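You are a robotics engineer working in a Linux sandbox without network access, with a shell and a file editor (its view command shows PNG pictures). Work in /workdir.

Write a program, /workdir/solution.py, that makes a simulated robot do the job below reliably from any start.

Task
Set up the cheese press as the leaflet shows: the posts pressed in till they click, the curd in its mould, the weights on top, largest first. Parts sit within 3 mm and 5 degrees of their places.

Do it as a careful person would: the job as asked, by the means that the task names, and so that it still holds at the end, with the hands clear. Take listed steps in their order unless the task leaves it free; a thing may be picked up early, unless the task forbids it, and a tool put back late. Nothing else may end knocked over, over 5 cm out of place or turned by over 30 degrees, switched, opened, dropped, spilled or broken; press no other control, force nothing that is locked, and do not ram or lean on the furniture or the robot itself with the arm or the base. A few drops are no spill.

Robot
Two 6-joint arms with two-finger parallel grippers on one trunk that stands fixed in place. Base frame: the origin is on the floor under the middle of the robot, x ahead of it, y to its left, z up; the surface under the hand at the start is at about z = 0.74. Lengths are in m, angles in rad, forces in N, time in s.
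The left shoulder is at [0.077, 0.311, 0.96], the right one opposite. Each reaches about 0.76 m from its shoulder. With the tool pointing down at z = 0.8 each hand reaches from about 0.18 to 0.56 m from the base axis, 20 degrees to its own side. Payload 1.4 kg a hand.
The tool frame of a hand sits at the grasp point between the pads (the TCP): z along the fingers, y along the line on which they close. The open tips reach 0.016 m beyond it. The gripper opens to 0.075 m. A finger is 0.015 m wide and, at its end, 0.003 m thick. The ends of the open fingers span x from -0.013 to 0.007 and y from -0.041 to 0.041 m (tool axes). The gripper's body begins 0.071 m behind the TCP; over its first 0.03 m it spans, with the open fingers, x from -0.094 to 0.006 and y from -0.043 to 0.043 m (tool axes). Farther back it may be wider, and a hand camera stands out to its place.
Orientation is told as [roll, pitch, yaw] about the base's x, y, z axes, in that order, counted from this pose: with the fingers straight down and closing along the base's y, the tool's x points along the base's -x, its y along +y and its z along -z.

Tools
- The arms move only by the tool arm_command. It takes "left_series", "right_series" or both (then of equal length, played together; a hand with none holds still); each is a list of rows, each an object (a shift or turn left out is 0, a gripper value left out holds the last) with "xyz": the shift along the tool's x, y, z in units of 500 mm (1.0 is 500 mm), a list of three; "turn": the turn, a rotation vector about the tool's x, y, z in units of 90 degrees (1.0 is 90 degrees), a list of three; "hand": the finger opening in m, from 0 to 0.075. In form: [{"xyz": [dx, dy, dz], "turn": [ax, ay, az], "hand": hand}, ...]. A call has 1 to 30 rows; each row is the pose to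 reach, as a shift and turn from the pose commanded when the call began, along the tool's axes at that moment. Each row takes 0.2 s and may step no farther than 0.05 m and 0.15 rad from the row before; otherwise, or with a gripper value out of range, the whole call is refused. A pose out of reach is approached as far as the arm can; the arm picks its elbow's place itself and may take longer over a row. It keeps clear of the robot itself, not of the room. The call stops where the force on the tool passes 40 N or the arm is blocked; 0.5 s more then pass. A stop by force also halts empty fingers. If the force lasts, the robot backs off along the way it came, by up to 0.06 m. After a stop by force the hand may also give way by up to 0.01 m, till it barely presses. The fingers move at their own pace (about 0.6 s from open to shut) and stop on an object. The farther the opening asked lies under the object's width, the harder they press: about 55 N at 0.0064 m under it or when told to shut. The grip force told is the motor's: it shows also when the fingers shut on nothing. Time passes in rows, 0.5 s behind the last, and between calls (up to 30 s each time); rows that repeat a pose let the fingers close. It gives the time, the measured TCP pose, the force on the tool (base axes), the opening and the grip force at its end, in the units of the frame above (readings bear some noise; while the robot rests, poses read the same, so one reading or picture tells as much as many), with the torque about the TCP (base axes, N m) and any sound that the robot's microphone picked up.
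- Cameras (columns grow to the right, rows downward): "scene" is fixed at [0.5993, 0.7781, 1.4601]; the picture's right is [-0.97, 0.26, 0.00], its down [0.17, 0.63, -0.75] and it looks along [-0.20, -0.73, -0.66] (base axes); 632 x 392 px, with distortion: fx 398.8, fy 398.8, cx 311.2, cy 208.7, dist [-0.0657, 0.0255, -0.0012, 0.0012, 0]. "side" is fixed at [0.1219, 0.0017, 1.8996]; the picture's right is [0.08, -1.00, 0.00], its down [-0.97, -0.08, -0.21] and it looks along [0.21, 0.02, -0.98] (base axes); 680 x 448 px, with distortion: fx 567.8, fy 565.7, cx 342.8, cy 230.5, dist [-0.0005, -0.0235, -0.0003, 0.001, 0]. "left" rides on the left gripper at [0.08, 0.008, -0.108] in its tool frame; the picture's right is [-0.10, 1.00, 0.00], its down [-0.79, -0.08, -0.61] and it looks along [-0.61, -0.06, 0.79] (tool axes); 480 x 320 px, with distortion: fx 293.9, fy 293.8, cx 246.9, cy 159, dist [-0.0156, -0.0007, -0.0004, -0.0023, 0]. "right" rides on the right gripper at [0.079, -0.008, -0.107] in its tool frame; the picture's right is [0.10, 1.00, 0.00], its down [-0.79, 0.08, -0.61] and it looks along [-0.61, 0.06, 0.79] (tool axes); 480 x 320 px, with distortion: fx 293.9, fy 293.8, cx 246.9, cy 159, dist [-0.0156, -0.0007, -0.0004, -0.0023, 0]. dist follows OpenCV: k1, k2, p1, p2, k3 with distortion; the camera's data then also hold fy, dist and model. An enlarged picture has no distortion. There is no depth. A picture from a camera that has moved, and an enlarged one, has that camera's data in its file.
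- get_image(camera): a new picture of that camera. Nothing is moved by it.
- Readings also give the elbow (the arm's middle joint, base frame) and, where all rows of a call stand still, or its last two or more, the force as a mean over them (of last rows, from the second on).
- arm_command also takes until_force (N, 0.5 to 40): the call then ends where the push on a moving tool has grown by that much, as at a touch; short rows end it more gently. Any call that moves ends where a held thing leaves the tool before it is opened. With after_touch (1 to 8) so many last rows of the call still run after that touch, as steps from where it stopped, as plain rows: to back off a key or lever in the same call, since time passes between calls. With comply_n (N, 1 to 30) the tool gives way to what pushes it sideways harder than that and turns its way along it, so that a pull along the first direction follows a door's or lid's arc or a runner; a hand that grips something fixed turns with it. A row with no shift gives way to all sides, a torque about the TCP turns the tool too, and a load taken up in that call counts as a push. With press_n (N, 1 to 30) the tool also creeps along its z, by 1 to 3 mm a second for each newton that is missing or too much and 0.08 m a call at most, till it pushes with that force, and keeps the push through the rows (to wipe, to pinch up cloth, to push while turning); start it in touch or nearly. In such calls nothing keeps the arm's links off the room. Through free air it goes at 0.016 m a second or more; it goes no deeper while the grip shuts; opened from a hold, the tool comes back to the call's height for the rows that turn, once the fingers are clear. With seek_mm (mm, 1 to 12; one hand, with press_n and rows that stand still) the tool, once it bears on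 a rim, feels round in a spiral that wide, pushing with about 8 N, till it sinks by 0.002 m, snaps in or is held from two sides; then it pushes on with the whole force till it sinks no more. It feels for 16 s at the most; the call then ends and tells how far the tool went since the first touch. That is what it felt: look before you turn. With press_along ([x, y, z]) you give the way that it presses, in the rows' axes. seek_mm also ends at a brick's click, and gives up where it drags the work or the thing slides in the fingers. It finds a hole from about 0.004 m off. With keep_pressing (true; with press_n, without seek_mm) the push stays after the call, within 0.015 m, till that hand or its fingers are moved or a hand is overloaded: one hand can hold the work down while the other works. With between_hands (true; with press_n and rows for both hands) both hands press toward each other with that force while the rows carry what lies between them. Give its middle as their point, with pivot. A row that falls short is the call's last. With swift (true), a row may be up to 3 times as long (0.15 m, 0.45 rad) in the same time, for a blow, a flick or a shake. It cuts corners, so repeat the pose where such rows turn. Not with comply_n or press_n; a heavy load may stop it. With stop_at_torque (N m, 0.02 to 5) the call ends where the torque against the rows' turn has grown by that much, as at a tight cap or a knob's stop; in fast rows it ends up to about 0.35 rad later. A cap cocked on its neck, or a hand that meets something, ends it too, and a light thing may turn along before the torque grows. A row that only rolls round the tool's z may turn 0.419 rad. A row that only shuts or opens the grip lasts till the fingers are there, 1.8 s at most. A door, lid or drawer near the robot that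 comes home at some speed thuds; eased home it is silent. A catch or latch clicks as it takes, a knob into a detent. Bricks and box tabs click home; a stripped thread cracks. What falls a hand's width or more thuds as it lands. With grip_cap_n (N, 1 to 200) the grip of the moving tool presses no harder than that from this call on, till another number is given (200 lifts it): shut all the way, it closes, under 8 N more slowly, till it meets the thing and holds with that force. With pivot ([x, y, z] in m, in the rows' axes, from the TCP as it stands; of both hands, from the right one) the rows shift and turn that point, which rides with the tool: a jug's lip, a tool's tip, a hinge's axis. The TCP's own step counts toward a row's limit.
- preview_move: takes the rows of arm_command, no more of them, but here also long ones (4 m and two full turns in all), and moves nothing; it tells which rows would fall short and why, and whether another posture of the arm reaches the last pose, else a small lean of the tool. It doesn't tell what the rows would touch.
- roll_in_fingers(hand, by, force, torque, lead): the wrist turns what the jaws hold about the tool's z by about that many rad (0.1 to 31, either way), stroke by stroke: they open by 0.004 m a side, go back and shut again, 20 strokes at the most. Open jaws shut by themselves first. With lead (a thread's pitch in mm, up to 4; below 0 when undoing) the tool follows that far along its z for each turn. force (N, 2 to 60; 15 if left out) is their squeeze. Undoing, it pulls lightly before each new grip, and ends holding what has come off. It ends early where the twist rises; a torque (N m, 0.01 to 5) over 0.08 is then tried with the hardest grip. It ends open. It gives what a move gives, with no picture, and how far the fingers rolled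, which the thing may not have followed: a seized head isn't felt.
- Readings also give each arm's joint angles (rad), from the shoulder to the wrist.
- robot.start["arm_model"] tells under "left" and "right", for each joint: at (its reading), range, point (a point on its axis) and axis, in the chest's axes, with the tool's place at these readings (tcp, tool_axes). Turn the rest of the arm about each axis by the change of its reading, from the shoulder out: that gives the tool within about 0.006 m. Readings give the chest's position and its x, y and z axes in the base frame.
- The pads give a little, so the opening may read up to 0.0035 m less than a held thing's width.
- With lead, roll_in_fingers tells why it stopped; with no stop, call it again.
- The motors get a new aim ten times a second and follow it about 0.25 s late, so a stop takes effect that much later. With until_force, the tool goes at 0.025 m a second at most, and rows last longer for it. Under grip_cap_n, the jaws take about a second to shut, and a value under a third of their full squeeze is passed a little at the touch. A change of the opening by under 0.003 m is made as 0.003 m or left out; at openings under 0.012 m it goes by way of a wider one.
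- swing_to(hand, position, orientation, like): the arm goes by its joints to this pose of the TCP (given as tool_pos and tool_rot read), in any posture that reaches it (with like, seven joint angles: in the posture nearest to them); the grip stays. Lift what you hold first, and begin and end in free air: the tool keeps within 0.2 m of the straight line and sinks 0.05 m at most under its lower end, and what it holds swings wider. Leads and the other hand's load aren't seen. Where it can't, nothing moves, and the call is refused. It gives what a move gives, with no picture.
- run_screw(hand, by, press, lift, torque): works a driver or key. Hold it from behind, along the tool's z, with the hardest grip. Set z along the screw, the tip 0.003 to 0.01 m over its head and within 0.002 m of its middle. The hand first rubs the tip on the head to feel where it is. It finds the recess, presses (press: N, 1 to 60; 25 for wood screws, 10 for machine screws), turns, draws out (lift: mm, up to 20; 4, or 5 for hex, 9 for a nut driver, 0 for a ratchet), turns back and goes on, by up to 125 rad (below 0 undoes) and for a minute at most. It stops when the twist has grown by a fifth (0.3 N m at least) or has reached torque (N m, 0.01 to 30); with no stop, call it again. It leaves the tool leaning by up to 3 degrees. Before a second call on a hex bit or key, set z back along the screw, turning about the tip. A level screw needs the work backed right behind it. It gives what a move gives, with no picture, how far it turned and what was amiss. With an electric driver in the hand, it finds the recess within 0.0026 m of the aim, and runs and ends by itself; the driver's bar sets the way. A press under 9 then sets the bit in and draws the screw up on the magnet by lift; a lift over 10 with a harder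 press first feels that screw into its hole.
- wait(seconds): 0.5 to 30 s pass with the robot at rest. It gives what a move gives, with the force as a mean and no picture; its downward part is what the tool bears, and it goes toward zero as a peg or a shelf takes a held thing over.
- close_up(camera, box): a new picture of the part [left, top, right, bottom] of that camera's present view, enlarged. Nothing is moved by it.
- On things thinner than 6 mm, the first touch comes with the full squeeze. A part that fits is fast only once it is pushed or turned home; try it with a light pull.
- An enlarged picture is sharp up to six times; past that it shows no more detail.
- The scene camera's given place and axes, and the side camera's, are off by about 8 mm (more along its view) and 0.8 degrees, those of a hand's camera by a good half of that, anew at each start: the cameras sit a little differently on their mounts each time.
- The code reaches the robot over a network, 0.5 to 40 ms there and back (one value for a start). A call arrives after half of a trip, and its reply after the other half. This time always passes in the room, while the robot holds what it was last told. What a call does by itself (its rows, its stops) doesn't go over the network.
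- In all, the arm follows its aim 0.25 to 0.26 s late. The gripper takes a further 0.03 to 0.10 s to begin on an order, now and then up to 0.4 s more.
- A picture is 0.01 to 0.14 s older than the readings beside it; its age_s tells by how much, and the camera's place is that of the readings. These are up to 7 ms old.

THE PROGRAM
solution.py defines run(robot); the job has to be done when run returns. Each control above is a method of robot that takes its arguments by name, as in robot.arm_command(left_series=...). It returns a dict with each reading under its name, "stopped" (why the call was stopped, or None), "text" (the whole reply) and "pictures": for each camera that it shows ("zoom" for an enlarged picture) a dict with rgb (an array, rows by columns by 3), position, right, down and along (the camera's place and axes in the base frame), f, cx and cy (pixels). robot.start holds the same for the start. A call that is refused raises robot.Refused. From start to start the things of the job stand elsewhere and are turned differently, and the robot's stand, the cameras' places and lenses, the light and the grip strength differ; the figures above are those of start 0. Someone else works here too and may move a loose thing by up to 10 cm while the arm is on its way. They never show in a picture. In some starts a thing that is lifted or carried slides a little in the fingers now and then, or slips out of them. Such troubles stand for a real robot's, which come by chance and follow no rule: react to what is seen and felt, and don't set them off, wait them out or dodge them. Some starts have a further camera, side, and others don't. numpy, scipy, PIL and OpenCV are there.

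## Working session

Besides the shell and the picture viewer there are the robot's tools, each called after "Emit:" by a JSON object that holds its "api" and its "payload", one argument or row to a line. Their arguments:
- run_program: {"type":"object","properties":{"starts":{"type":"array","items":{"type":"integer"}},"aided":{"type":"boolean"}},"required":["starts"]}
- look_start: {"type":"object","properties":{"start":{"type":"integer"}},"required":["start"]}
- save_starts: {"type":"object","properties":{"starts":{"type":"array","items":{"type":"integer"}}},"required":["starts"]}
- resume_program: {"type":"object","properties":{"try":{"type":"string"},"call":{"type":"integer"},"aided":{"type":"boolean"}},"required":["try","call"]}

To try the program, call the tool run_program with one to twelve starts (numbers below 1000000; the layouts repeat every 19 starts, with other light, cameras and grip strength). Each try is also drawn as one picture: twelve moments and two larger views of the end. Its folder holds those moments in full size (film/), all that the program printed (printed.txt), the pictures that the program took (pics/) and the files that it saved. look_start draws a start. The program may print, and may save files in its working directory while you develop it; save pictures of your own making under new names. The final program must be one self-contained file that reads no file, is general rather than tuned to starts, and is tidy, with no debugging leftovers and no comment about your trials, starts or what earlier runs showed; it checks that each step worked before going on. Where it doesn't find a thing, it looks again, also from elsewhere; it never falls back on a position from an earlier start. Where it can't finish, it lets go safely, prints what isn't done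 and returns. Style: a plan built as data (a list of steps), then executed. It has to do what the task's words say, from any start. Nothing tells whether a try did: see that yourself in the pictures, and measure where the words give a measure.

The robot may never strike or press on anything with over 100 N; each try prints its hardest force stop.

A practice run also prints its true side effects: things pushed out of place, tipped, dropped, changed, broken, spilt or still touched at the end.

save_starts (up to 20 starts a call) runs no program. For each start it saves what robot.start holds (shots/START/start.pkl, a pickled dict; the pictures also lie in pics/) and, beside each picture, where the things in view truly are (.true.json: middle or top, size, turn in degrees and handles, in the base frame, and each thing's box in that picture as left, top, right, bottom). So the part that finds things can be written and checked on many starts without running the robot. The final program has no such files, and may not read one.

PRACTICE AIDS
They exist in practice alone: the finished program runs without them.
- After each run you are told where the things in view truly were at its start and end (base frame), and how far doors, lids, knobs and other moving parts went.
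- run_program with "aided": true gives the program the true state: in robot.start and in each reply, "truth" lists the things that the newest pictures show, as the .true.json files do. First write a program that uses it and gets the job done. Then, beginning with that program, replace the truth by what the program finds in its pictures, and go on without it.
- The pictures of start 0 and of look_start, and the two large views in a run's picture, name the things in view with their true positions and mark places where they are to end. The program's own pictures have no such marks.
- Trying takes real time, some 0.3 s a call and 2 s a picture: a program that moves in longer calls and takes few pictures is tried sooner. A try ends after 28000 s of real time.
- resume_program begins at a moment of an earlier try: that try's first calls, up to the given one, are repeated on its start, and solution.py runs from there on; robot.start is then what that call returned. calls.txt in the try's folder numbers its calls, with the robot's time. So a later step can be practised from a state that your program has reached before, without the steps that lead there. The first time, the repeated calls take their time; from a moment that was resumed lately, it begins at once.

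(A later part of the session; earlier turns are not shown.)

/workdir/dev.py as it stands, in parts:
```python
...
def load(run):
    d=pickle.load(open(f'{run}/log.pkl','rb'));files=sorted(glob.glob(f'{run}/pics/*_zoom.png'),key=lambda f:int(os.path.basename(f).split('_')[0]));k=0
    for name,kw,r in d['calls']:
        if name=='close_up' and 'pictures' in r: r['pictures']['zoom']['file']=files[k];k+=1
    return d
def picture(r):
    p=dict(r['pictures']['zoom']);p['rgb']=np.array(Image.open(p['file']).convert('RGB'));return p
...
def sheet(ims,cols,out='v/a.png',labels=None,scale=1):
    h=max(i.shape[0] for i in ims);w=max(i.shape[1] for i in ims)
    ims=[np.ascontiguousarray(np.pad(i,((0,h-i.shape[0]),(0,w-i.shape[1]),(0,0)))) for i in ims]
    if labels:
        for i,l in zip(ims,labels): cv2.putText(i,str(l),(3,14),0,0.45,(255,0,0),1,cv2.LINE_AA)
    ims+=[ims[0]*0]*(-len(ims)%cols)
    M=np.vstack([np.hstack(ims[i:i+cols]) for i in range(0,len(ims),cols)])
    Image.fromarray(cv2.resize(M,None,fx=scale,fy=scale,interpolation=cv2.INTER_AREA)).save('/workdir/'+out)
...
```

Emit:
{"api": "run_program", "payload": {
  "starts": [95,96,97,98,99,100,103,104,107,108,109,111],
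  "aided": true
}}

```text
start 95: the program ran to its end; ended at 1089 s after 694 calls; force stops 0; side effects: none; picture: runs/022_start95/film.png
truly, at the start (base frame, m): cheese press base middle [0.355, -0.038, 0.757], turned 177.0 degrees; whey dish middle [0.329, 0.154, 0.76], turned 76.0 degrees; cheese mould middle [0.43, 0.147, 0.777], turned -90.0 degrees; round of curd middle [0.495, 0.408, 0.758], turned 69.0 degrees; follower middle [0.325, 0.328, 0.762], turned -54.0 degrees; pusher block middle [0.42, 0.32, 0.765], turned -103.0 degrees; pressing plate middle [0.515, -0.384, 0.799], turned 116.0 degrees; large press weight middle [0.33, -0.307, 0.762], turned -90.0 degrees; middle press weight middle [0.278, -0.441, 0.761], turned 25.0 degrees; small press weight middle [0.33, -0.218, 0.762], turned -90.0 degrees; press post middle [0.51, 0.32, 0.818], turned -90.0 degrees; press post middle [0.51, 0.26, 0.818], turned -90.0 degrees; press post middle [0.51, 0.2, 0.818], turned -90.0 degrees; press post middle [0.51, 0.14, 0.818], turned -90.0 degrees; right cheese board middle [0.405, -0.31, 0.744], turned -90.0 degrees; left cheese board middle [0.405, 0.23, 0.755], turned -90.0 degrees
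truly, at the end (base frame, m): cheese press base middle [0.355, -0.038, 0.757], turned 177.0 degrees; whey dish middle [0.355, -0.039, 0.78], turned 50.0 degrees; cheese mould middle [0.356, -0.038, 0.801], turned -115.0 degrees; round of curd middle [0.356, -0.038, 0.795], turned 4.0 degrees; follower middle [0.355, -0.038, 0.827], turned -109.0 degrees; pusher block middle [0.355, -0.039, 0.839], turned -155.0 degrees; pressing plate middle [0.355, -0.037, 0.905], turned 177.0 degrees; large press weight middle [0.33, -0.308, 0.762], turned -89.0 degrees; middle press weight middle [0.278, -0.441, 0.761], turned 25.0 degrees; small press weight middle [0.33, -0.218, 0.762], turned -90.0 degrees; press post middle [0.276, 0.018, 0.825], turned -147.0 degrees; press post middle [0.27, -0.085, 0.825], turned -139.0 degrees; press post middle [0.439, 0.01, 0.825], turned -115.0 degrees; press post middle [0.434, -0.094, 0.825], turned -131.0 degrees; right cheese board middle [0.405, -0.31, 0.744], turned -90.0 degrees; left cheese board middle [0.405, 0.23, 0.755], turned -90.0 degrees
post 3: it does not go into its place
the large weight: the base is not where it was
the large weight: the base is not where it was
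the large weight: the base is not where it was
the large weight: the base is not where it was
the large weight: the base is not where it was
the large weight: the base is not where it was
the large weight: the base is not where it was
Stopped: 7 tries have failed. Not done: put the large weight in its place; put the middle weight in its place; put the small weight in its place
calls 694 real 1537 cpu 115

start 96: the program ran to its end; ended at 782 s after 529 calls; force stops 0; side effects: none; picture: runs/022_start96/film.png
truly, at the start (base frame, m): cheese press base middle [0.284, 0.072, 0.757], turned 159.0 degrees; whey dish middle [0.277, 0.272, 0.76], turned -93.0 degrees; cheese mould middle [0.381, 0.248, 0.777], turned -93.0 degrees; round of curd middle [0.48, 0.508, 0.758], turned -87.0 degrees; follower middle [0.273, 0.418, 0.762], turned -10.0 degrees; pusher block middle [0.379, 0.326, 0.765], turned -179.0 degrees; pressing plate middle [0.441, -0.311, 0.799], turned -60.0 degrees; large press weight middle [0.213, -0.237, 0.76], turned -152.0 degrees; middle press weight middle [0.245, -0.33, 0.762], turned -82.0 degrees; small press weight middle [0.275, -0.138, 0.762], turned 39.0 degrees; press post middle [0.471, 0.415, 0.818], turned -93.0 degrees; press post middle [0.467, 0.355, 0.818], turned -93.0 degrees; press post middle [0.464, 0.296, 0.818], turned -93.0 degrees; press post middle [0.46, 0.236, 0.818], turned -93.0 degrees; left cheese board middle [0.361, 0.332, 0.755], turned -93.0 degrees; right cheese board middle [0.363, -0.215, 0.744], turned -90.0 degrees
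truly, at the end (base frame, m): cheese press base middle [0.284, 0.073, 0.757], turned 158.0 degrees; whey dish middle [0.284, 0.073, 0.78], turned -130.0 degrees; cheese mould middle [0.284, 0.073, 0.801], turned -145.0 degrees; round of curd middle [0.286, 0.074, 0.795], turned -160.0 degrees; follower middle [0.284, 0.073, 0.827], turned -114.0 degrees; pusher block middle [0.284, 0.073, 0.839], turned 136.0 degrees; pressing plate middle [0.441, -0.311, 0.799], turned -60.0 degrees; large press weight middle [0.213, -0.237, 0.76], turned -152.0 degrees; middle press weight middle [0.245, -0.33, 0.762], turned -82.0 degrees; small press weight middle [0.275, -0.138, 0.762], turned 39.0 degrees; press post middle [0.471, 0.415, 0.818], turned -93.0 degrees; press post middle [0.259, 0.614, 0.747], turned 117.0 degrees; press post middle [0.379, 0.091, 0.825], turned -127.0 degrees; press post middle [0.341, -0.005, 0.825], turned -131.0 degrees; left cheese board middle [0.361, 0.332, 0.755], turned -93.0 degrees; right cheese board middle [0.363, -0.215, 0.744], turned -90.0 degrees
post 3: the left arm fell short
post 3: it is not where it was
post 3: it is not where it was
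post 3: it is not where it was
post 3: it is not where it was
post 3: it is not where it was
post 3: it is not where it was
Stopped: 7 tries have failed. Not done: press post 3 in till it clicks; put post 4 in its place; press post 4 in till it clicks; put the plate in its place; put the large weight in its place; put the middle weight in its place; put the small weight in its place
calls 529 real 1132 cpu 101

start 97: the program ran to its end; ended at 1180 s after 782 calls; force stops 0; side effects: none; picture: runs/022_start97/film.png
truly, at the start (base frame, m): cheese press base middle [0.43, -0.002, 0.757], turned -76.0 degrees; whey dish middle [0.425, 0.215, 0.76], turned -90.0 degrees; cheese mould middle [0.53, 0.197, 0.777], turned -90.0 degrees; round of curd middle [0.531, 0.385, 0.767], turned 40.0 degrees; follower middle [0.399, 0.37, 0.762], turned -14.0 degrees; pusher block middle [0.525, 0.259, 0.765], turned 2.0 degrees; pressing plate middle [0.581, -0.349, 0.799], turned 177.0 degrees; large press weight middle [0.425, -0.27, 0.762], turned -89.0 degrees; middle press weight middle [0.356, -0.376, 0.761], turned -11.0 degrees; small press weight middle [0.424, -0.181, 0.762], turned -89.0 degrees; press post middle [0.61, 0.37, 0.818], turned -90.0 degrees; press post middle [0.61, 0.31, 0.818], turned -90.0 degrees; press post middle [0.61, 0.25, 0.818], turned -90.0 degrees; press post middle [0.61, 0.19, 0.818], turned -90.0 degrees; right cheese board middle [0.5, -0.271, 0.744], turned -89.0 degrees; left cheese board middle [0.505, 0.28, 0.755], turned -90.0 degrees
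truly, at the end (base frame, m): cheese press base middle [0.43, -0.003, 0.757], turned -76.0 degrees; whey dish middle [0.43, -0.003, 0.78], turned -110.0 degrees; cheese mould middle [0.43, -0.003, 0.801], turned -103.0 degrees; round of curd middle [0.43, -0.002, 0.795], turned 1.0 degrees; follower middle [0.431, -0.002, 0.827], turned -58.0 degrees; pusher block middle [0.43, -0.002, 0.839], turned -31.0 degrees; pressing plate middle [0.431, -0.001, 0.905], turned -76.0 degrees; large press weight middle [0.431, -0.001, 0.881], turned -55.0 degrees; middle press weight middle [0.354, -0.376, 0.76], turned -11.0 degrees; small press weight middle [0.424, -0.181, 0.762], turned -89.0 degrees; press post middle [0.36, 0.065, 0.825], turned -136.0 degrees; press post middle [0.461, 0.089, 0.825], turned -125.0 degrees; press post middle [0.399, -0.095, 0.825], turned -128.0 degrees; press post middle [0.5, -0.07, 0.825], turned -122.0 degrees; right cheese board middle [0.5, -0.271, 0.744], turned -89.0 degrees; left cheese board middle [0.505, 0.28, 0.755], turned -90.0 degrees
the large weight: the base is not where it was
the middle weight: the base is not where it was
the middle weight: the base is not where it was
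the middle weight: the base is not where it was
the middle weight: the base is not where it was
the middle weight: the base is not where it was
the middle weight: the base is not where it was
the middle weight: the base is not where it was
Stopped: 7 tries have failed. Not done: put the middle weight in its place; put the small weight in its place
calls 782 real 1602 cpu 123

start 98: the program ran to its end; ended at 1171 s after 794 calls; force stops 0; side effects: none; picture: runs/022_start98/film.png
truly, at the start (base frame, m): cheese press base middle [0.359, -0.107, 0.757], turned -119.0 degrees; whey dish middle [0.325, 0.115, 0.76], turned -90.0 degrees; cheese mould middle [0.43, 0.097, 0.777], turned -90.0 degrees; round of curd middle [0.49, 0.322, 0.764], turned 174.0 degrees; follower middle [0.322, 0.287, 0.762], turned 14.0 degrees; pusher block middle [0.413, 0.188, 0.765], turned 149.0 degrees; pressing plate middle [0.468, -0.383, 0.799], turned -91.0 degrees; large press weight middle [0.245, -0.432, 0.758], turned 71.0 degrees; middle press weight middle [0.329, -0.47, 0.762], turned -91.0 degrees; small press weight middle [0.333, -0.288, 0.762], turned -91.0 degrees; press post middle [0.51, 0.27, 0.818], turned -90.0 degrees; press post middle [0.51, 0.21, 0.818], turned -90.0 degrees; press post middle [0.51, 0.15, 0.818], turned -90.0 degrees; press post middle [0.51, 0.09, 0.818], turned -90.0 degrees; right cheese board middle [0.406, -0.382, 0.744], turned -91.0 degrees; left cheese board middle [0.405, 0.18, 0.755], turned -90.0 degrees
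truly, at the end (base frame, m): cheese press base middle [0.359, -0.107, 0.757], turned -119.0 degrees; whey dish middle [0.359, -0.107, 0.78], turned -112.0 degrees; cheese mould middle [0.359, -0.106, 0.801], turned -121.0 degrees; round of curd middle [0.36, -0.107, 0.795], turned 61.0 degrees; follower middle [0.36, -0.106, 0.827], turned -46.0 degrees; pusher block middle [0.359, -0.106, 0.839], turned 98.0 degrees; pressing plate middle [0.359, -0.105, 0.905], turned -119.0 degrees; large press weight middle [0.247, -0.433, 0.758], turned 71.0 degrees; middle press weight middle [0.329, -0.47, 0.762], turned -91.0 degrees; small press weight middle [0.333, -0.288, 0.762], turned -91.0 degrees; press post middle [0.353, -0.01, 0.825], turned -133.0 degrees; press post middle [0.274, -0.153, 0.825], turned -141.0 degrees; press post middle [0.444, -0.06, 0.825], turned -116.0 degrees; press post middle [0.365, -0.204, 0.825], turned -140.0 degrees; right cheese board middle [0.406, -0.382, 0.744], turned -91.0 degrees; left cheese board middle [0.405, 0.18, 0.755], turned -90.0 degrees
post 4: it is not where it was
the large weight: the base is not where it was
the large weight: the base is not where it was
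the large weight: the base is not where it was
the large weight: the base is not where it was
the large weight: the base is not where it was
the large weight: the base is not where it was
the large weight: the base is not where it was
Stopped: 7 tries have failed. Not done: put the large weight in its place; put the middle weight in its place; put the small weight in its place
calls 794 real 1650 cpu 141

start 99: the program ran to its end; ended at 1136 s after 739 calls; force stops 0; side effects: none; picture: runs/022_start99/film.png
truly, at the start (base frame, m): cheese press base middle [0.363, 0.017, 0.757], turned -100.0 degrees; whey dish middle [0.261, 0.223, 0.76], turned 47.0 degrees; cheese mould middle [0.38, 0.197, 0.777], turned -90.0 degrees; round of curd middle [0.489, 0.455, 0.758], turned -121.0 degrees; follower middle [0.24, 0.373, 0.762], turned -170.0 degrees; pusher block middle [0.367, 0.334, 0.765], turned -85.0 degrees; pressing plate middle [0.417, -0.26, 0.799], turned -90.0 degrees; large press weight middle [0.264, -0.31, 0.762], turned 81.0 degrees; middle press weight middle [0.266, -0.393, 0.76], turned -113.0 degrees; small press weight middle [0.28, -0.168, 0.762], turned -90.0 degrees; press post middle [0.46, 0.37, 0.818], turned -90.0 degrees; press post middle [0.46, 0.31, 0.818], turned -90.0 degrees; press post middle [0.46, 0.25, 0.818], turned -90.0 degrees; press post middle [0.46, 0.19, 0.818], turned -90.0 degrees; left cheese board middle [0.355, 0.28, 0.755], turned -90.0 degrees; right cheese board middle [0.355, -0.26, 0.744], turned -90.0 degrees
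truly, at the end (base frame, m): cheese press base middle [0.363, 0.017, 0.757], turned -100.0 degrees; whey dish middle [0.362, 0.017, 0.78], turned 18.0 degrees; cheese mould middle [0.363, 0.017, 0.801], turned -114.0 degrees; round of curd middle [0.364, 0.018, 0.795], turned -179.0 degrees; follower middle [0.363, 0.017, 0.827], turned 135.0 degrees; pusher block middle [0.362, 0.016, 0.839], turned -139.0 degrees; pressing plate middle [0.364, 0.016, 0.905], turned -100.0 degrees; large press weight middle [0.264, -0.311, 0.762], turned 80.0 degrees; middle press weight middle [0.266, -0.393, 0.76], turned -113.0 degrees; small press weight middle [0.28, -0.168, 0.762], turned -90.0 degrees; press post middle [0.326, 0.107, 0.825], turned -138.0 degrees; press post middle [0.428, 0.089, 0.825], turned -114.0 degrees; press post middle [0.297, -0.055, 0.825], turned -136.0 degrees; press post middle [0.4, -0.073, 0.825], turned -108.0 degrees; right cheese board middle [0.355, -0.26, 0.744], turned -90.0 degrees; left cheese board middle [0.355, 0.28, 0.755], turned -90.0 degrees
post 2: it does not go into its place
the large weight: the base is not where it was
the large weight: the base is not where it was
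the large weight: the base is not where it was
the large weight: the base is not where it was
the large weight: the base is not where it was
the large weight: the base is not where it was
the large weight: the base is not where it was
Stopped: 7 tries have failed. Not done: put the large weight in its place; put the middle weight in its place; put the small weight in its place
calls 739 real 1573 cpu 124

start 100: the program ran to its end; ended at 1090 s after 742 calls; force stops 0; side effects: cp large is still touched; picture: runs/022_start100/film.png
truly, at the start (base frame, m): cheese press base middle [0.44, 0.047, 0.757], turned -107.0 degrees; whey dish middle [0.426, 0.258, 0.76], turned -90.0 degrees; cheese mould middle [0.531, 0.24, 0.777], turned -90.0 degrees; round of curd middle [0.576, 0.495, 0.758], turned 1.0 degrees; follower middle [0.395, 0.406, 0.762], turned 23.0 degrees; pusher block middle [0.531, 0.328, 0.765], turned -90.0 degrees; pressing plate middle [0.568, -0.229, 0.799], turned -84.0 degrees; large press weight middle [0.45, -0.231, 0.762], turned -72.0 degrees; middle press weight middle [0.346, -0.292, 0.758], turned 154.0 degrees; small press weight middle [0.423, -0.151, 0.762], turned -84.0 degrees; press post middle [0.611, 0.412, 0.818], turned -90.0 degrees; press post middle [0.611, 0.352, 0.818], turned -90.0 degrees; press post middle [0.611, 0.292, 0.818], turned -90.0 degrees; press post middle [0.611, 0.232, 0.818], turned -90.0 degrees; right cheese board middle [0.507, -0.235, 0.744], turned -84.0 degrees; left cheese board middle [0.506, 0.323, 0.755], turned -90.0 degrees
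truly, at the end (base frame, m): cheese press base middle [0.441, 0.047, 0.757], turned -107.0 degrees; whey dish middle [0.441, 0.046, 0.78], turned -113.0 degrees; cheese mould middle [0.441, 0.046, 0.801], turned -131.0 degrees; round of curd middle [0.442, 0.046, 0.795], turned -54.0 degrees; follower middle [0.441, 0.046, 0.827], turned -24.0 degrees; pusher block middle [0.44, 0.046, 0.839], turned -127.0 degrees; pressing plate middle [0.442, 0.047, 0.905], turned -107.0 degrees; large press weight middle [0.217, -0.424, 0.947], turned -112.0 degrees; middle press weight middle [0.346, -0.292, 0.758], turned 154.0 degrees; small press weight middle [0.423, -0.151, 0.762], turned -84.0 degrees; press post middle [0.415, 0.14, 0.825], turned -131.0 degrees; press post middle [0.367, -0.016, 0.825], turned -141.0 degrees; press post middle [0.514, 0.11, 0.825], turned -117.0 degrees; press post middle [0.466, -0.047, 0.825], turned -124.0 degrees; left cheese board middle [0.506, 0.323, 0.755], turned -90.0 degrees; right cheese board middle [0.507, -0.235, 0.744], turned -84.0 degrees
the large weight: the base is not where it was
the large weight: the base is not where it was
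the large weight: the base is not where it was
the large weight: the base is not where it was
the large weight: the base is not where it was
the large weight: the base is not where it was
the large weight: the base is not where it was
Stopped: 7 tries have failed. Not done: put the large weight in its place; put the middle weight in its place; put the small weight in its place
calls 742 real 1502 cpu 114

start 103: the program ran to its end; ended at 1172 s after 784 calls; force stops 0; side effects: cp large is still touched; picture: runs/022_start103/film.png
truly, at the start (base frame, m): cheese press base middle [0.411, 0.008, 0.757], turned 88.0 degrees; whey dish middle [0.347, 0.212, 0.76], turned -5.0 degrees; cheese mould middle [0.48, 0.197, 0.777], turned -90.0 degrees; round of curd middle [0.508, 0.418, 0.764], turned 19.0 degrees; follower middle [0.422, 0.381, 0.762], turned 115.0 degrees; pusher block middle [0.303, 0.418, 0.761], turned -49.0 degrees; pressing plate middle [0.562, -0.335, 0.799], turned -152.0 degrees; large press weight middle [0.383, -0.26, 0.762], turned -92.0 degrees; middle press weight middle [0.318, -0.362, 0.762], turned 31.0 degrees; small press weight middle [0.374, -0.183, 0.762], turned 138.0 degrees; press post middle [0.56, 0.37, 0.818], turned -90.0 degrees; press post middle [0.56, 0.31, 0.818], turned -90.0 degrees; press post middle [0.56, 0.25, 0.818], turned -90.0 degrees; press post middle [0.56, 0.19, 0.818], turned -90.0 degrees; right cheese board middle [0.458, -0.265, 0.744], turned -92.0 degrees; left cheese board middle [0.455, 0.28, 0.755], turned -90.0 degrees
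truly, at the end (base frame, m): cheese press base middle [0.411, 0.008, 0.757], turned 88.0 degrees; whey dish middle [0.411, 0.008, 0.78], turned -29.0 degrees; cheese mould middle [0.411, 0.008, 0.801], turned -104.0 degrees; round of curd middle [0.411, 0.008, 0.795], turned -26.0 degrees; follower middle [0.411, 0.008, 0.827], turned 54.0 degrees; pusher block middle [0.411, 0.008, 0.839], turned -156.0 degrees; pressing plate middle [0.412, 0.009, 0.905], turned -92.0 degrees; large press weight middle [0.247, -0.428, 0.947], turned -139.0 degrees; middle press weight middle [0.319, -0.363, 0.762], turned 29.0 degrees; small press weight middle [0.374, -0.183, 0.762], turned 138.0 degrees; press post middle [0.362, 0.092, 0.825], turned -138.0 degrees; press post middle [0.466, 0.088, 0.825], turned -131.0 degrees; press post middle [0.356, -0.072, 0.825], turned -137.0 degrees; press post middle [0.46, -0.075, 0.825], turned -129.0 degrees; right cheese board middle [0.458, -0.265, 0.744], turned -92.0 degrees; left cheese board middle [0.455, 0.28, 0.755], turned -90.0 degrees
the curd: it slipped out of the left hand
the plate: it slipped out of the right hand
the large weight: the base is not where it was
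the large weight: the base is not where it was
the large weight: the base is not where it was
the large weight: the base is not where it was
the large weight: the base is not where it was
the large weight: the base is not where it was
the large weight: the base is not where it was
Stopped: 7 tries have failed. Not done: put the large weight in its place; put the middle weight in its place; put the small weight in its place
calls 784 real 1597 cpu 130

start 104: the program ran to its end; ended at 415 s after 260 calls; force stops 0; side effects: none; picture: runs/022_start104/film.png
truly, at the start (base frame, m): cheese press base middle [0.298, 0.077, 0.757], turned -84.0 degrees; whey dish middle [0.239, 0.26, 0.76], turned -12.0 degrees; cheese mould middle [0.383, 0.344, 0.777], turned -123.0 degrees; round of curd middle [0.471, 0.503, 0.758], turned -109.0 degrees; follower middle [0.27, 0.383, 0.762], turned 27.0 degrees; pusher block middle [0.196, 0.381, 0.761], turned -104.0 degrees; pressing plate middle [0.433, -0.307, 0.799], turned 114.0 degrees; large press weight middle [0.268, -0.194, 0.762], turned 146.0 degrees; middle press weight middle [0.205, -0.288, 0.76], turned 117.0 degrees; small press weight middle [0.27, -0.075, 0.759], turned 95.0 degrees; press post middle [0.46, 0.42, 0.818], turned -90.0 degrees; press post middle [0.46, 0.36, 0.818], turned -90.0 degrees; press post middle [0.46, 0.3, 0.818], turned -90.0 degrees; press post middle [0.46, 0.24, 0.818], turned -90.0 degrees; left cheese board middle [0.355, 0.33, 0.755], turned -90.0 degrees; right cheese board middle [0.355, -0.21, 0.744], turned -90.0 degrees
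truly, at the end (base frame, m): cheese press base middle [0.298, 0.077, 0.757], turned -84.0 degrees; whey dish middle [0.299, 0.076, 0.78], turned -58.0 degrees; cheese mould middle [0.299, 0.076, 0.801], turned -155.0 degrees; round of curd middle [0.301, 0.076, 0.795], turned 178.0 degrees; follower middle [0.298, 0.077, 0.827], turned -35.0 degrees; pusher block middle [0.196, 0.381, 0.761], turned -104.0 degrees; pressing plate middle [0.433, -0.307, 0.799], turned 114.0 degrees; large press weight middle [0.268, -0.194, 0.762], turned 146.0 degrees; middle press weight middle [0.205, -0.288, 0.76], turned 117.0 degrees; small press weight middle [0.27, -0.075, 0.759], turned 95.0 degrees; press post middle [0.46, 0.42, 0.818], turned -90.0 degrees; press post middle [0.46, 0.36, 0.818], turned -90.0 degrees; press post middle [0.46, 0.3, 0.818], turned -90.0 degrees; press post middle [0.46, 0.24, 0.818], turned -90.0 degrees; left cheese board middle [0.355, 0.33, 0.755], turned -90.0 degrees; right cheese board middle [0.355, -0.21, 0.744], turned -90.0 degrees
the curd: it slipped out of the left hand
CRASH colour_match
    points = apply(thing.pose, thing.shape.skin * [0.6, 0.6, 0.7] + Z * 0.15 * thing.shape.height)
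                   ^^^^^^^^^^
AttributeError: 'NoneType' object has no attribute 'pose'

calls 260 real 768 cpu 93

start 107: the program ran to its end; ended at 1079 s after 713 calls; force stops 0; side effects: none; picture: runs/022_start107/film.png
truly, at the start (base frame, m): cheese press base middle [0.37, -0.011, 0.757], turned 0.0 degrees; whey dish middle [0.221, 0.181, 0.76], turned -180.0 degrees; cheese mould middle [0.38, 0.147, 0.777], turned -90.0 degrees; round of curd middle [0.433, 0.394, 0.758], turned -171.0 degrees; follower middle [0.303, 0.353, 0.762], turned -26.0 degrees; pusher block middle [0.364, 0.251, 0.765], turned -137.0 degrees; pressing plate middle [0.423, -0.3, 0.799], turned -86.0 degrees; large press weight middle [0.311, -0.346, 0.762], turned 100.0 degrees; middle press weight middle [0.228, -0.435, 0.76], turned -32.0 degrees; small press weight middle [0.271, -0.193, 0.762], turned 16.0 degrees; press post middle [0.46, 0.32, 0.818], turned -90.0 degrees; press post middle [0.46, 0.26, 0.818], turned -90.0 degrees; press post middle [0.46, 0.2, 0.818], turned -90.0 degrees; press post middle [0.46, 0.14, 0.818], turned -90.0 degrees; left cheese board middle [0.355, 0.23, 0.755], turned -90.0 degrees; right cheese board middle [0.361, -0.305, 0.744], turned -86.0 degrees
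truly, at the end (base frame, m): cheese press base middle [0.37, -0.011, 0.757], turned 0.0 degrees; whey dish middle [0.371, -0.011, 0.78], turned 169.0 degrees; cheese mould middle [0.372, -0.01, 0.801], turned -107.0 degrees; round of curd middle [0.373, -0.01, 0.795], turned 162.0 degrees; follower middle [0.372, -0.011, 0.827], turned -108.0 degrees; pusher block middle [0.372, -0.011, 0.839], turned -177.0 degrees; pressing plate middle [0.37, -0.012, 0.905], turned 0.0 degrees; large press weight middle [0.311, -0.347, 0.762], turned 99.0 degrees; middle press weight middle [0.228, -0.435, 0.76], turned -32.0 degrees; small press weight middle [0.271, -0.193, 0.762], turned 16.0 degrees; press post middle [0.289, 0.042, 0.825], turned -144.0 degrees; press post middle [0.288, -0.062, 0.825], turned -134.0 degrees; press post middle [0.453, 0.041, 0.825], turned -114.0 degrees; press post middle [0.452, -0.063, 0.825], turned -128.0 degrees; right cheese board middle [0.361, -0.305, 0.744], turned -86.0 degrees; left cheese board middle [0.355, 0.23, 0.755], turned -90.0 degrees
the large weight: the base is not where it was
the large weight: the base is not where it was
the large weight: the base is not where it was
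the large weight: the base is not where it was
the large weight: the base is not where it was
the large weight: the base is not where it was
the large weight: the base is not where it was
Stopped: 7 tries have failed. Not done: put the large weight in its place; put the middle weight in its place; put the small weight in its place
calls 713 real 1526 cpu 116

start 108: the program ran to its end; ended at 998 s after 659 calls; force stops 0; side effects: none; picture: runs/022_start108/film.png
truly, at the start (base frame, m): cheese press base middle [0.425, 0.019, 0.757], turned -93.0 degrees; whey dish middle [0.325, 0.215, 0.76], turned -90.0 degrees; cheese mould middle [0.43, 0.197, 0.777], turned -90.0 degrees; round of curd middle [0.551, 0.441, 0.758], turned 173.0 degrees; follower middle [0.301, 0.413, 0.761], turned -44.0 degrees; pusher block middle [0.414, 0.276, 0.765], turned -96.0 degrees; pressing plate middle [0.5, -0.331, 0.799], turned 166.0 degrees; large press weight middle [0.264, -0.281, 0.762], turned -45.0 degrees; middle press weight middle [0.317, -0.395, 0.762], turned -97.0 degrees; small press weight middle [0.335, -0.141, 0.76], turned -173.0 degrees; press post middle [0.51, 0.37, 0.818], turned -90.0 degrees; press post middle [0.51, 0.31, 0.818], turned -90.0 degrees; press post middle [0.51, 0.25, 0.818], turned -90.0 degrees; press post middle [0.51, 0.19, 0.818], turned -90.0 degrees; right cheese board middle [0.397, -0.278, 0.744], turned -93.0 degrees; left cheese board middle [0.405, 0.28, 0.755], turned -90.0 degrees
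truly, at the end (base frame, m): cheese press base middle [0.425, 0.019, 0.757], turned -93.0 degrees; whey dish middle [0.425, 0.02, 0.78], turned -109.0 degrees; cheese mould middle [0.425, 0.019, 0.801], turned -132.0 degrees; round of curd middle [0.425, 0.019, 0.795], turned 116.0 degrees; follower middle [0.425, 0.019, 0.827], turned -118.0 degrees; pusher block middle [0.425, 0.018, 0.839], turned -129.0 degrees; pressing plate middle [0.426, 0.019, 0.905], turned -93.0 degrees; large press weight middle [0.265, -0.281, 0.762], turned -45.0 degrees; middle press weight middle [0.317, -0.395, 0.762], turned -97.0 degrees; small press weight middle [0.335, -0.141, 0.76], turned -173.0 degrees; press post middle [0.377, 0.103, 0.825], turned -124.0 degrees; press post middle [0.481, 0.098, 0.825], turned -108.0 degrees; press post middle [0.368, -0.06, 0.825], turned -130.0 degrees; press post middle [0.472, -0.066, 0.825], turned -123.0 degrees; right cheese board middle [0.397, -0.278, 0.744], turned -93.0 degrees; left cheese board middle [0.405, 0.28, 0.755], turned -90.0 degrees
the large weight: the base is not where it was
the large weight: the base is not where it was
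the large weight: the base is not where it was
the large weight: the base is not where it was
the large weight: the base is not where it was
the large weight: the base is not where it was
the large weight: the base is not where it was
Stopped: 7 tries have failed. Not done: put the large weight in its place; put the middle weight in its place; put the small weight in its place
calls 659 real 1444 cpu 122

start 109: the program ran to its end; ended at 1153 s after 743 calls; force stops 0; side effects: none; picture: runs/022_start109/film.png
truly, at the start (base frame, m): cheese press base middle [0.308, -0.029, 0.757], turned 161.0 degrees; whey dish middle [0.275, 0.165, 0.76], turned -90.0 degrees; cheese mould middle [0.38, 0.147, 0.777], turned -90.0 degrees; round of curd middle [0.502, 0.396, 0.758], turned 10.0 degrees; follower middle [0.274, 0.332, 0.762], turned -177.0 degrees; pusher block middle [0.407, 0.259, 0.765], turned 8.0 degrees; pressing plate middle [0.467, -0.384, 0.799], turned -148.0 degrees; large press weight middle [0.293, -0.292, 0.762], turned 147.0 degrees; middle press weight middle [0.221, -0.374, 0.762], turned 80.0 degrees; small press weight middle [0.28, -0.218, 0.762], turned -90.0 degrees; press post middle [0.46, 0.32, 0.818], turned -90.0 degrees; press post middle [0.46, 0.26, 0.818], turned -90.0 degrees; press post middle [0.46, 0.2, 0.818], turned -90.0 degrees; press post middle [0.46, 0.14, 0.818], turned -90.0 degrees; left cheese board middle [0.355, 0.23, 0.755], turned -90.0 degrees; right cheese board middle [0.355, -0.31, 0.744], turned -90.0 degrees
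truly, at the end (base frame, m): cheese press base middle [0.308, -0.029, 0.757], turned 161.0 degrees; whey dish middle [0.308, -0.03, 0.78], turned -111.0 degrees; cheese mould middle [0.309, -0.029, 0.801], turned -119.0 degrees; round of curd middle [0.309, -0.029, 0.795], turned -56.0 degrees; follower middle [0.309, -0.029, 0.827], turned 126.0 degrees; pusher block middle [0.309, -0.029, 0.839], turned -34.0 degrees; pressing plate middle [0.309, -0.03, 0.905], turned -19.0 degrees; large press weight middle [0.294, -0.292, 0.762], turned 149.0 degrees; middle press weight middle [0.221, -0.374, 0.762], turned 80.0 degrees; small press weight middle [0.28, -0.218, 0.762], turned -90.0 degrees; press post middle [0.248, 0.047, 0.825], turned -147.0 degrees; press post middle [0.214, -0.051, 0.825], turned -142.0 degrees; press post middle [0.403, -0.007, 0.825], turned -119.0 degrees; press post middle [0.369, -0.105, 0.825], turned -107.0 degrees; right cheese board middle [0.355, -0.31, 0.744], turned -90.0 degrees; left cheese board middle [0.355, 0.23, 0.755], turned -90.0 degrees
the mould: it is not where it was
the curd: it slipped out of the left hand
post 3: it does not sit as it should
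the large weight: the base is not where it was
the large weight: the base is not where it was
the large weight: the base is not where it was
the large weight: the base is not where it was
the large weight: the base is not where it was
the large weight: the base is not where it was
the large weight: the base is not where it was
Stopped: 7 tries have failed. Not done: put the large weight in its place; put the middle weight in its place; put the small weight in its place
calls 743 real 1575 cpu 137

start 111: the program ran to its end; ended at 417 s after 281 calls; force stops 0; side effects: none; picture: runs/022_start111/film.png
truly, at the start (base frame, m): cheese press base middle [0.307, 0.114, 0.757], turned -148.0 degrees; whey dish middle [0.275, 0.315, 0.76], turned -90.0 degrees; cheese mould middle [0.38, 0.297, 0.777], turned -90.0 degrees; round of curd middle [0.38, 0.522, 0.764], turned 128.0 degrees; follower middle [0.288, 0.498, 0.762], turned 8.0 degrees; pusher block middle [0.198, 0.417, 0.761], turned -97.0 degrees; pressing plate middle [0.399, -0.26, 0.799], turned -2.0 degrees; large press weight middle [0.262, -0.166, 0.762], turned -95.0 degrees; middle press weight middle [0.203, -0.271, 0.762], turned 72.0 degrees; small press weight middle [0.27, -0.078, 0.762], turned -95.0 degrees; press post middle [0.46, 0.47, 0.818], turned -90.0 degrees; press post middle [0.46, 0.41, 0.818], turned -90.0 degrees; press post middle [0.46, 0.35, 0.818], turned -90.0 degrees; press post middle [0.46, 0.29, 0.818], turned -90.0 degrees; right cheese board middle [0.336, -0.176, 0.744], turned -95.0 degrees; left cheese board middle [0.355, 0.38, 0.755], turned -90.0 degrees
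truly, at the end (base frame, m): cheese press base middle [0.307, 0.114, 0.757], turned -148.0 degrees; whey dish middle [0.307, 0.114, 0.78], turned -126.0 degrees; cheese mould middle [0.308, 0.114, 0.801], turned -138.0 degrees; round of curd middle [0.309, 0.113, 0.795], turned 46.0 degrees; follower middle [0.308, 0.115, 0.827], turned -80.0 degrees; pusher block middle [0.198, 0.417, 0.761], turned -97.0 degrees; pressing plate middle [0.399, -0.26, 0.799], turned -2.0 degrees; large press weight middle [0.262, -0.166, 0.762], turned -95.0 degrees; middle press weight middle [0.203, -0.271, 0.762], turned 72.0 degrees; small press weight middle [0.27, -0.078, 0.762], turned -95.0 degrees; press post middle [0.46, 0.47, 0.818], turned -90.0 degrees; press post middle [0.46, 0.41, 0.818], turned -90.0 degrees; press post middle [0.46, 0.35, 0.818], turned -90.0 degrees; press post middle [0.46, 0.29, 0.818], turned -90.0 degrees; left cheese board middle [0.355, 0.38, 0.755], turned -90.0 degrees; right cheese board middle [0.336, -0.176, 0.744], turned -95.0 degrees
CRASH colour_match
    points = apply(thing.pose, thing.shape.skin * [0.6, 0.6, 0.7] + Z * 0.15 * thing.shape.height)
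                   ^^^^^^^^^^
AttributeError: 'NoneType' object has no attribute 'pose'

calls 281 real 808 cpu 106
```

```bash
cd /workdir && for d in runs/022_*; do cp solution.py $d/sol.py; done; grep -A42 'Put post 3' runs/022_start96/notes.txt | cut -c1-190; echo; for s in 103 104 109; do grep -A8 'Put the curd' runs/022_start$s/notes.txt | cut -c1-170; done
```

```text
#419 ===== Put post 3
#421 spot q 0.79 c 1.00 [ 2.7  1.6 -0.1] lean 0.0 z 749.6
#421 grasp left score 0.63 tilt 35 h 110
#424 spot q 0.82 c 1.00 [-1.  -1.3 -0.2] lean 0.0 z 749.3
#428 spot q 0.85 c 1.00 [ 0.8  0.1 -0.1] lean 0.1 z 749.2
#429 closed 13.0 mm 58.0 N
#436 meas 60/63 45/53 43/47 112/114 hand [0.4 1.  0.4] off [-0.7 -4.1 47.5] lean 0.9
#443 settled [-0.5  0.5 -0.8]
#445 meas 39/42 48/57 32/37 117/118 hand [1.  0.1 0.1] off [ 1.4 -0.7 23.3] lean 0.4
#447 settled [0.4 0.3 0.2]
#449 meas 38/41 52/57 30/36 118/120 hand [ 0.5 -0.2  0.3] off [ 0.4 -0.5 22.7] lean 0.3
#455 down [ 0.7 -0.9  0.8] F [ 0.6 -1.8  0.5]
#457 meas 19/22 35/40 4/4 125/126 hand [-0.5  0.6 -0.1] off [-1.6  1.4  0.6] lean 0.3
#461 insp 63/73 55/62 54/61 116/117 hand [ 0.6 -0.4 -0.3] off [-0.3 -0.6  1.4] lean 0.3
#461 ===== Press post 3
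#462 grasp left score 0.60 tilt 35 h 110
#465 spot q 0.82 c 1.00 [ 1.4 -0.2  0.5] lean 0.0 z 757.0
#469 spot q 0.84 c 1.00 [ 0.3  0.5 -0.4] lean 0.0 z 756.6
#470 closed 13.0 mm 58.4 N
   #471 {'left hand out of reach, approached as far as the arm can': "row 4 (row 4: the arm would meet the robot's body; short by 0.007 m and 0.017 rad)"}
#471 trouble the left arm fell short
#476 base 0.9369369369369369 [-1.4  0.7 -0.   0.  -0.  -5.8]
#477 grasp left score 0.90 tilt 50 h 80
   #478 {'heard': 'thud'}
#480 spot q 0.16 c 1.00 [-25.    0.6   5.8] lean 0.0 z 914.3
#480 trouble it is not where it was
#484 base 0.9339622641509434 [-2.   1.  -0.   0.   0.  -4.1]
#485 grasp left score 0.90 tilt 50 h 80
#488 spot q 0.13 c 1.00 [-26.3  -3.6   5.5] lean 0.0 z 917.2
#488 trouble it is not where it was
#492 base 0.9333333333333333 [-1.2  0.5 -0.   0.  -0.  -5. ]
#493 grasp left score 0.90 tilt 50 h 80
#496 spot q 0.14 c 1.00 [-20.   -6.4   5.6] lean 0.0 z 918.7
#496 trouble it is not where it was
#500 base 0.9375 [-1.1  0.6 -0.   0.   0.  -7. ]
#501 grasp left score 0.90 tilt 50 h 80
#504 spot q 0.14 c 1.00 [-25.7  -1.3   5.6] lean 0.0 z 916.2
#504 trouble it is not where it was
#507 base 0.9369369369369369 [-1.4  0.3 -0.   0.  -0.  -6. ]
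#508 grasp left score 0.90 tilt 50 h 80
#511 spot q 0.15 c 1.00 [-24.3   1.    6. ] lean 0.0 z 918.4
#511 trouble it is not where it was
#514 base 0.9459459459459459 [-0.6  0.7 -0.   0.  -0.  -7.1]

#218 ===== Put the curd
#221 spot q 0.81 c 0.78 [ 0.4  1.1 -1.7] lean 17.5 z 748.3
#221 staged [476.4 308.  750. ]
#221 grasp left score 0.95 tilt 25 h 37
#224 spot q 0.80 c 0.74 [-0.7 -0.4  0.2] lean 17.5 z 748.5
#228 spot q 0.81 c 0.70 [0.6 0.2 0. ] lean 17.8 z 748.6
#229 closed 48.4 mm 5.5 N
#232 grip q 0.64 [ 0.2 -0.  -0.6 -0.  -0.   0. ] open 48.4
#240 spot q 0.87 c 0.68 [0.7 1.1 0.6] lean 1.7 z 750.8
#149 ===== Put the curd
#152 spot q 0.86 c 0.89 [ 3.   2.4 -3.5] lean 1.4 z 742.0
#152 grasp left score 0.99 tilt 10 h 38
#155 spot q 0.85 c 0.91 [-0.1 -1.4  1.7] lean 1.4 z 743.7
#159 spot q 0.86 c 0.79 [-1.1 -0.4  0.3] lean 1.4 z 744.0
#160 closed 48.5 mm 6.0 N
   #161 {'stopped': 'stopped in row 5 (left hand): the held thing left the tool; the commanded pose is now the measured one'}
#161 trouble it slipped out of the left hand
#166 base 0.9496402877697842 [ 0.5 -0.3 -0.  -0.   0.  -3.1]
#172 ===== Put the curd
#175 spot q 0.89 c 0.55 [-0.1  2.2  0.7] lean 1.5 z 740.9
#175 grasp left score 0.99 tilt 10 h 38
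#178 spot q 0.87 c 0.59 [-0.8 -1.4  2.1] lean 1.7 z 743.0
#183 spot q 0.87 c 0.53 [-0.9  0.2  1. ] lean 1.3 z 743.9
#184 closed 48.7 mm 1.3 N
   #185 {'stopped': 'stopped in row 6 (left hand): the held thing left the tool; the commanded pose is now the measured one'}
#185 trouble it slipped out of the left hand
#190 base 0.9520958083832335 [-0.3  0.3 -0.   0.   0.   3.9]
```

```bash
cd /workdir && cat > t22.py <<'EOF'
"""t22.py RUN name from to : readings and truth of a thing over calls"""
import pickle,sys,numpy as np
np.set_printoptions(precision=1,suppress=True,linewidth=200)
d=pickle.load(open('runs/%s/log.pkl'%sys.argv[1],'rb'));name=sys.argv[2]
for i in range(int(sys.argv[3]),int(sys.argv[4])+1):
    n,kw,r=d['calls'][i-1];s='left' if 'left_series' in kw else 'right' if 'right_series' in kw else None
    tr=[(np.round(np.array(t['centre'])*1e3).astype(int).tolist(),t['tilt']) for t in r.get('truth') or [] if name in t['name']]
    if s: print(i,s[0],len(kw[s+'_series']),np.array(r[s+'_tool_pos'])*1e3,np.degrees(r[s+'_tool_rot']),'w %.1f f %.1f'%(r[s+'_gripper_width']*1e3,r[s+'_finger_force']),'F',np.array(r[s+'_force']),tr if len(tr)<2 else '',r.get('heard') or '',(r['stopped'] or '')[:60])
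    else: print(i,'pic',kw.get('camera'),tr if len(tr)<2 else '')
EOF
python t22.py 022_start104 curd 159 163; python t22.py 022_start109 curd 183 187; grep -B4 -A3 'slipped' runs/022_start103/notes.txt | cut -c1-150; python t22.py 022_start96 post 468 473
```

```text
159 pic left [([471, 503, 758], 0)]
160 l 4 [468.8 502.1 776.1] [-0.1 -9.  29.1] w 48.5 f 6.0 F [0.4 0.  0.4] [([471, 503, 759], 0)]  
161 l 5 [468.1 500.5 825.7] [ 0.  -8.8 28.9] w 27.5 f 0.0 F [-0.6  0.4 -0.3] [([468, 498, 758], 0)]  stopped in row 5 (left hand): the held thing left the tool; 
162 l 4 [468.  500.7 825.6] [-0.1 -8.8 29.1] w 39.3 f 0.1 F [ 0.1 -0.2  0.2] [([468, 498, 758], 0)]  
163 l 6 [468.2 499.7 882. ] [ 0.  -8.3 29.1] w 39.3 f 0.0 F [6.1 2.6 0.1] [([468, 498, 758], 0)]  
183 pic left [([502, 396, 758], 0)]
184 l 4 [499.9 394.8 778.8] [  1.3 -10.1  12. ] w 48.7 f 1.3 F [-0.9 -0.6  1.7] [([502, 396, 758], 0)]  
185 l 6 [497.  393.3 827.3] [ 1.3 -9.7 12. ] w 20.4 f 0.0 F [ 4.9  1.9 -0.4] [([493, 399, 758], 0)]  stopped in row 6 (left hand): the held thing left the tool; 
186 l 4 [496.6 393.8 827.4] [ 1.3 -9.7 12. ] w 32.5 f 0.1 F [-1.2  0.1 -0.9] [([493, 399, 758], 0)]  
187 l 6 [496.1 394.4 881.5] [ 1.3 -9.  12.1] w 32.5 f 0.0 F [ 0.1  0.3 -1.3] [([493, 399, 758], 0)]  
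#243 spot q 0.83 c 0.72 [-1.  -1.2 -1.2] lean 1.8 z 749.6
#247 spot q 0.83 c 0.48 [ 0.5  0.8 -0.2] lean 1.1 z 749.3
#248 closed 48.4 mm 5.3 N
   #249 {'stopped': 'stopped in row 5 (left hand): the held thing left the tool; the commanded pose is now the measured one'}
#249 trouble it slipped out of the left hand
#253 base 0.9562043795620438 [-1.2 -0.5  0.   0.   0.  -1.7]
#255 spot q 0.88 c 0.27 [-4.2 -1.8  0.9] lean 1.8 z 749.9
#255 grasp left score 0.97 tilt 20 h 37
--
#634 spot q 0.95 c 1.00 [-1.6 -3.  -0.9] lean 0.7 z 752.3
#640 spot q 0.96 c 1.00 [-0.4  1.5  0.4] lean 0.5 z 752.7
#641 closed 13.4 mm 52.8 N
   #643 {'stopped': 'stopped in row 3 (right hand): the held thing left the tool; the commanded pose is now the measured one'}
#643 trouble it slipped out of the right hand
#649 base 0.8888888888888888 [-1.3 -0.  -0.  -0.   0.   1.7]
#652 spot q 0.96 c 1.00 [-4.   3.   3.2] lean 0.4 z 752.2
#652 grasp right score 0.98 tilt 15 h 60
468 l 3 [190.6  64.8 864.4] [  2.6 -31.7  -1.6] w 32.0 f 0.0 F [-0.1 -1.2  1.2]   
469 pic left 
470 l 4 [191.   64.9 863.3] [  2.4 -31.7  -1.5] w 13.0 f 58.4 F [-0.9 -0.8  1.6]   
471 l 14 [190.1  65.6 862.6] [  2.6 -31.9  -1.6] w 13.0 f 57.7 F [-0.7 -1.3 10.3]   
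472 l 7 [182.4  80.5 904.4] [  7.5 -28.7  -4.2] w 13.0 f 57.9 F [-0.2  0.4 -1.8]   
473 r 4 [ 237.7 -444.8  976.5] [ -2.   -4.  -36.8] w 37.7 f 0.0 F [ 0.4  0.3 -0.3]   
```

```bash
cd /workdir && tail -22 runs/022_start104/notes.txt | grep '^#' | cut -c1-150; tail -25 runs/022_start111/notes.txt | grep '^#' | cut -c1-150;  cat v1.py; tail -12 runs/022_start100/notes.txt | cut -c1-150; python t22.py 022_start100 large 738 742
```

```text
from replay import *
from dev import sheet
import sys
run=sys.argv[1];calls=eval(sys.argv[2]);sc=float(sys.argv[3]) if len(sys.argv)>3 else 1
m,F,r=record(run,run+'/sol.py',max(calls)+1,min(calls))
ims=[];lab=[]
for c in calls:
    fs=[f for f in F if f['call']==c]
    f=fs[-1] if fs[-1]['who']=='measure' else max(fs,key=lambda f:f['q'][0])
    for i in range(len(f['views'])): ims.append(paint(m,f,i,sc));lab.append(f"{c} {f['who']} {f['q'][0]:.2f}")
sheet(ims,2,labels=lab)
#678 base 0.92 [-0.2 -0.  -0.  -0.  -0.  -1.6]
#683 trouble the base is not where it was
#689 base 0.9066666666666666 [-0.1  0.2 -0.  -0.  -0.  -1.6]
#694 trouble the base is not where it was
#700 base 0.92 [-0.   0.6 -0.   0.  -0.  -1.4]
#705 trouble the base is not where it was
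#710 base 0.9054054054054054 [-0.5  0.5 -0.  -0.  -0.  -1.3]
#715 trouble the base is not where it was
#719 base 0.92 [ 0.2  0.6 -0.   0.  -0.  -1.7]
#724 trouble the base is not where it was
#728 base 0.9066666666666666 [-0.7 -0.1 -0.  -0.  -0.  -0.8]
#733 trouble the base is not where it was
738 r 3 [ 449.4 -232.2  788.7] [ -2.4 -24.8  13.1] w 55.6 f 47.2 F [-0.4 -0.3 -3.8] [([453, -229, 775], 5)]  
739 r 3 [ 447.8 -232.9  786.8] [ -2.4 -24.7  13. ] w 55.6 f 47.3 F [-0.2 -0.6 -4.3] [([451, -230, 773], 5)]  
740 r 4 [ 450.  -231.7  775.2] [ -2.5 -25.4  13.1] w 55.6 f 48.7 F [-5.8 -1.1  7.3] [([452, -229, 762], 1)]  
741 r 3 [ 464.7 -230.3  773.2] [ -2.9 -28.9  13.1] w 55.6 f 48.5 F [-4.1 -0.8  7.3] [([467, -227, 762], 0)]  
742 r 13 [ 222.4 -418.1  970.2] [ -0.5   5.9 -29.6] w 55.6 f 48.2 F [-0.2  2.3 -6.2] [([217, -424, 947], 33)]  
```

```bash
cd /workdir && grep -A6 'Put the pusher' runs/022_start104/notes.txt runs/022_start111/notes.txt | cut -c1-150; cat > v2.py <<'EOF'
"""v2.py RUN calls cols scale : raw pictures of calls"""
import sys
from dev import *
d=load('runs/'+sys.argv[1]);ims=[];L=[]
for c in eval(sys.argv[2]):
    n,kw,r=d['calls'][c-1]
    if n=='close_up': ims.append(picture(r)['rgb']);L.append(f"{c} {kw['camera']}")
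sheet(ims,int(sys.argv[3]),labels=L,scale=float(sys.argv[4]))
EOF
python t22.py 022_start104 pusher 257 260;python t22.py 022_start111 pusher 278 281; python v2.py 022_start104 'range(257,261)' 2 1
```

```text
runs/022_start104/notes.txt:#257 ===== Put the pusher
runs/022_start104/notes.txt-Traceback (most recent call last):
runs/022_start104/notes.txt-  File "solution.py", line 1983, in run
runs/022_start104/notes.txt-    try: _run(r)
runs/022_start104/notes.txt-         ~~~~^^^
runs/022_start104/notes.txt-  File "solution.py", line 1930, in run
runs/022_start104/notes.txt-    worker.do(steps[0])
--
runs/022_start111/notes.txt:#278 ===== Put the pusher
runs/022_start111/notes.txt-Traceback (most recent call last):
runs/022_start111/notes.txt-  File "solution.py", line 1983, in run
runs/022_start111/notes.txt-    try: _run(r)
runs/022_start111/notes.txt-         ~~~~^^^
runs/022_start111/notes.txt-  File "solution.py", line 1930, in run
runs/022_start111/notes.txt-    worker.do(steps[0])
257 pic right [([196, 381, 761], 15)]
258 r 20 [ 236.8 -428.   978.1] [ -1.9   0.5 -29.4] w 75.0 f 0.0 F [ 1.9 -1.   1.5] [([196, 381, 761], 15)]  
259 l 17 [137.5 399.  909.2] [ -0.3  -4.2 -15.2] w 28.1 f 0.1 F [ 1.1  0.7 -0.2] [([196, 381, 761], 15)]  
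260 pic left [([196, 381, 761], 15)]
278 pic right [([198, 417, 761], 16)]
279 r 18 [ 244.3 -428.5  982.9] [  0.4  -1.4 -33.3] w 75.0 f 0.0 F [-0.5  0.8 -1.2] [([198, 417, 761], 16)]  
280 l 16 [144.9 422.6 910.2] [-1.5 -8.   7.3] w 27.9 f 0.0 F [1.7 0.6 0.8] [([198, 417, 761], 16)]  
281 pic left [([198, 417, 761], 16)]
```

View /workdir/v/a.png

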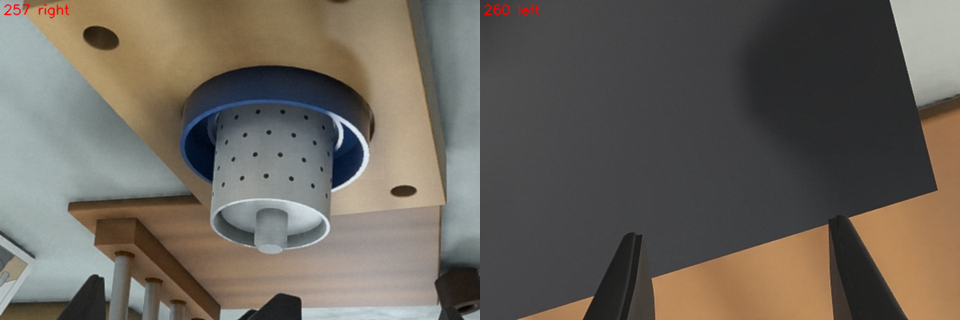

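```bash
cd /workdir && python - <<'EOF'
import pickle,glob
d=pickle.load(open('runs/022_start96/log.pkl','rb'))
for i in (471,):
    n,kw,r=d['calls'][i-1];print([l for l in r['text'].split('\n') if not l.startswith(('left_','right_','chest'))][:8])
from collections import Counter
C=Counter()
import re
for f in glob.glob('runs/0[12][0-9]_*/log.pkl'):
    d=pickle.load(open(f,'rb'))
    for i,(n,kw,r) in enumerate(d['calls'],1):
        for k,v in r.items():
            if 'out of reach' in k or 'joints allow' in k or 'so far' in k: C[k[:150]+' :: '+re.sub(r'[-\d.]+','N',str(v))[:110]]+=1
for k,v in C.most_common(14): print(v,k)
EOF
```

```text
['t: 676.7', "left hand out of reach, approached as far as the arm can: row 4 (row 4: the arm would meet the robot's body; short by 0.007 m and 0.017 rad)", "left joints allow a turn about the tool's z of: [0.0, 0.0]"]
8901 left joints allow a turn about the tool's z of :: [N, N]
3494 right joints allow a turn about the tool's z of :: [N, N]
694 stops so far :: N
185 stops so far :: N, the hardest at N N
31 left hand out of reach, approached as far as the arm can :: row N (row N: the arm would meet the other arm; short by N m and N rad)
3 right hand out of reach, approached as far as the arm can :: row N (row N: the arm would meet the robot's body; short by N m and N rad)
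2 left hand out of reach, approached as far as the arm can :: row N (row N: the arm would meet the robot's body; short by N m and N rad)
2 right hand out of reach, approached as far as the arm can :: row N (row N: the arm would meet the other arm; short by N m and N rad)
2 left hand out of reach, approached as far as the arm can :: row N (row N: the arm can't take that pose from this posture; short by N m and N rad)
2 left hand out of reach, approached as far as the arm can :: row N (row N: joint N at its end (N is at the shoulder); short by N m and N rad)
```

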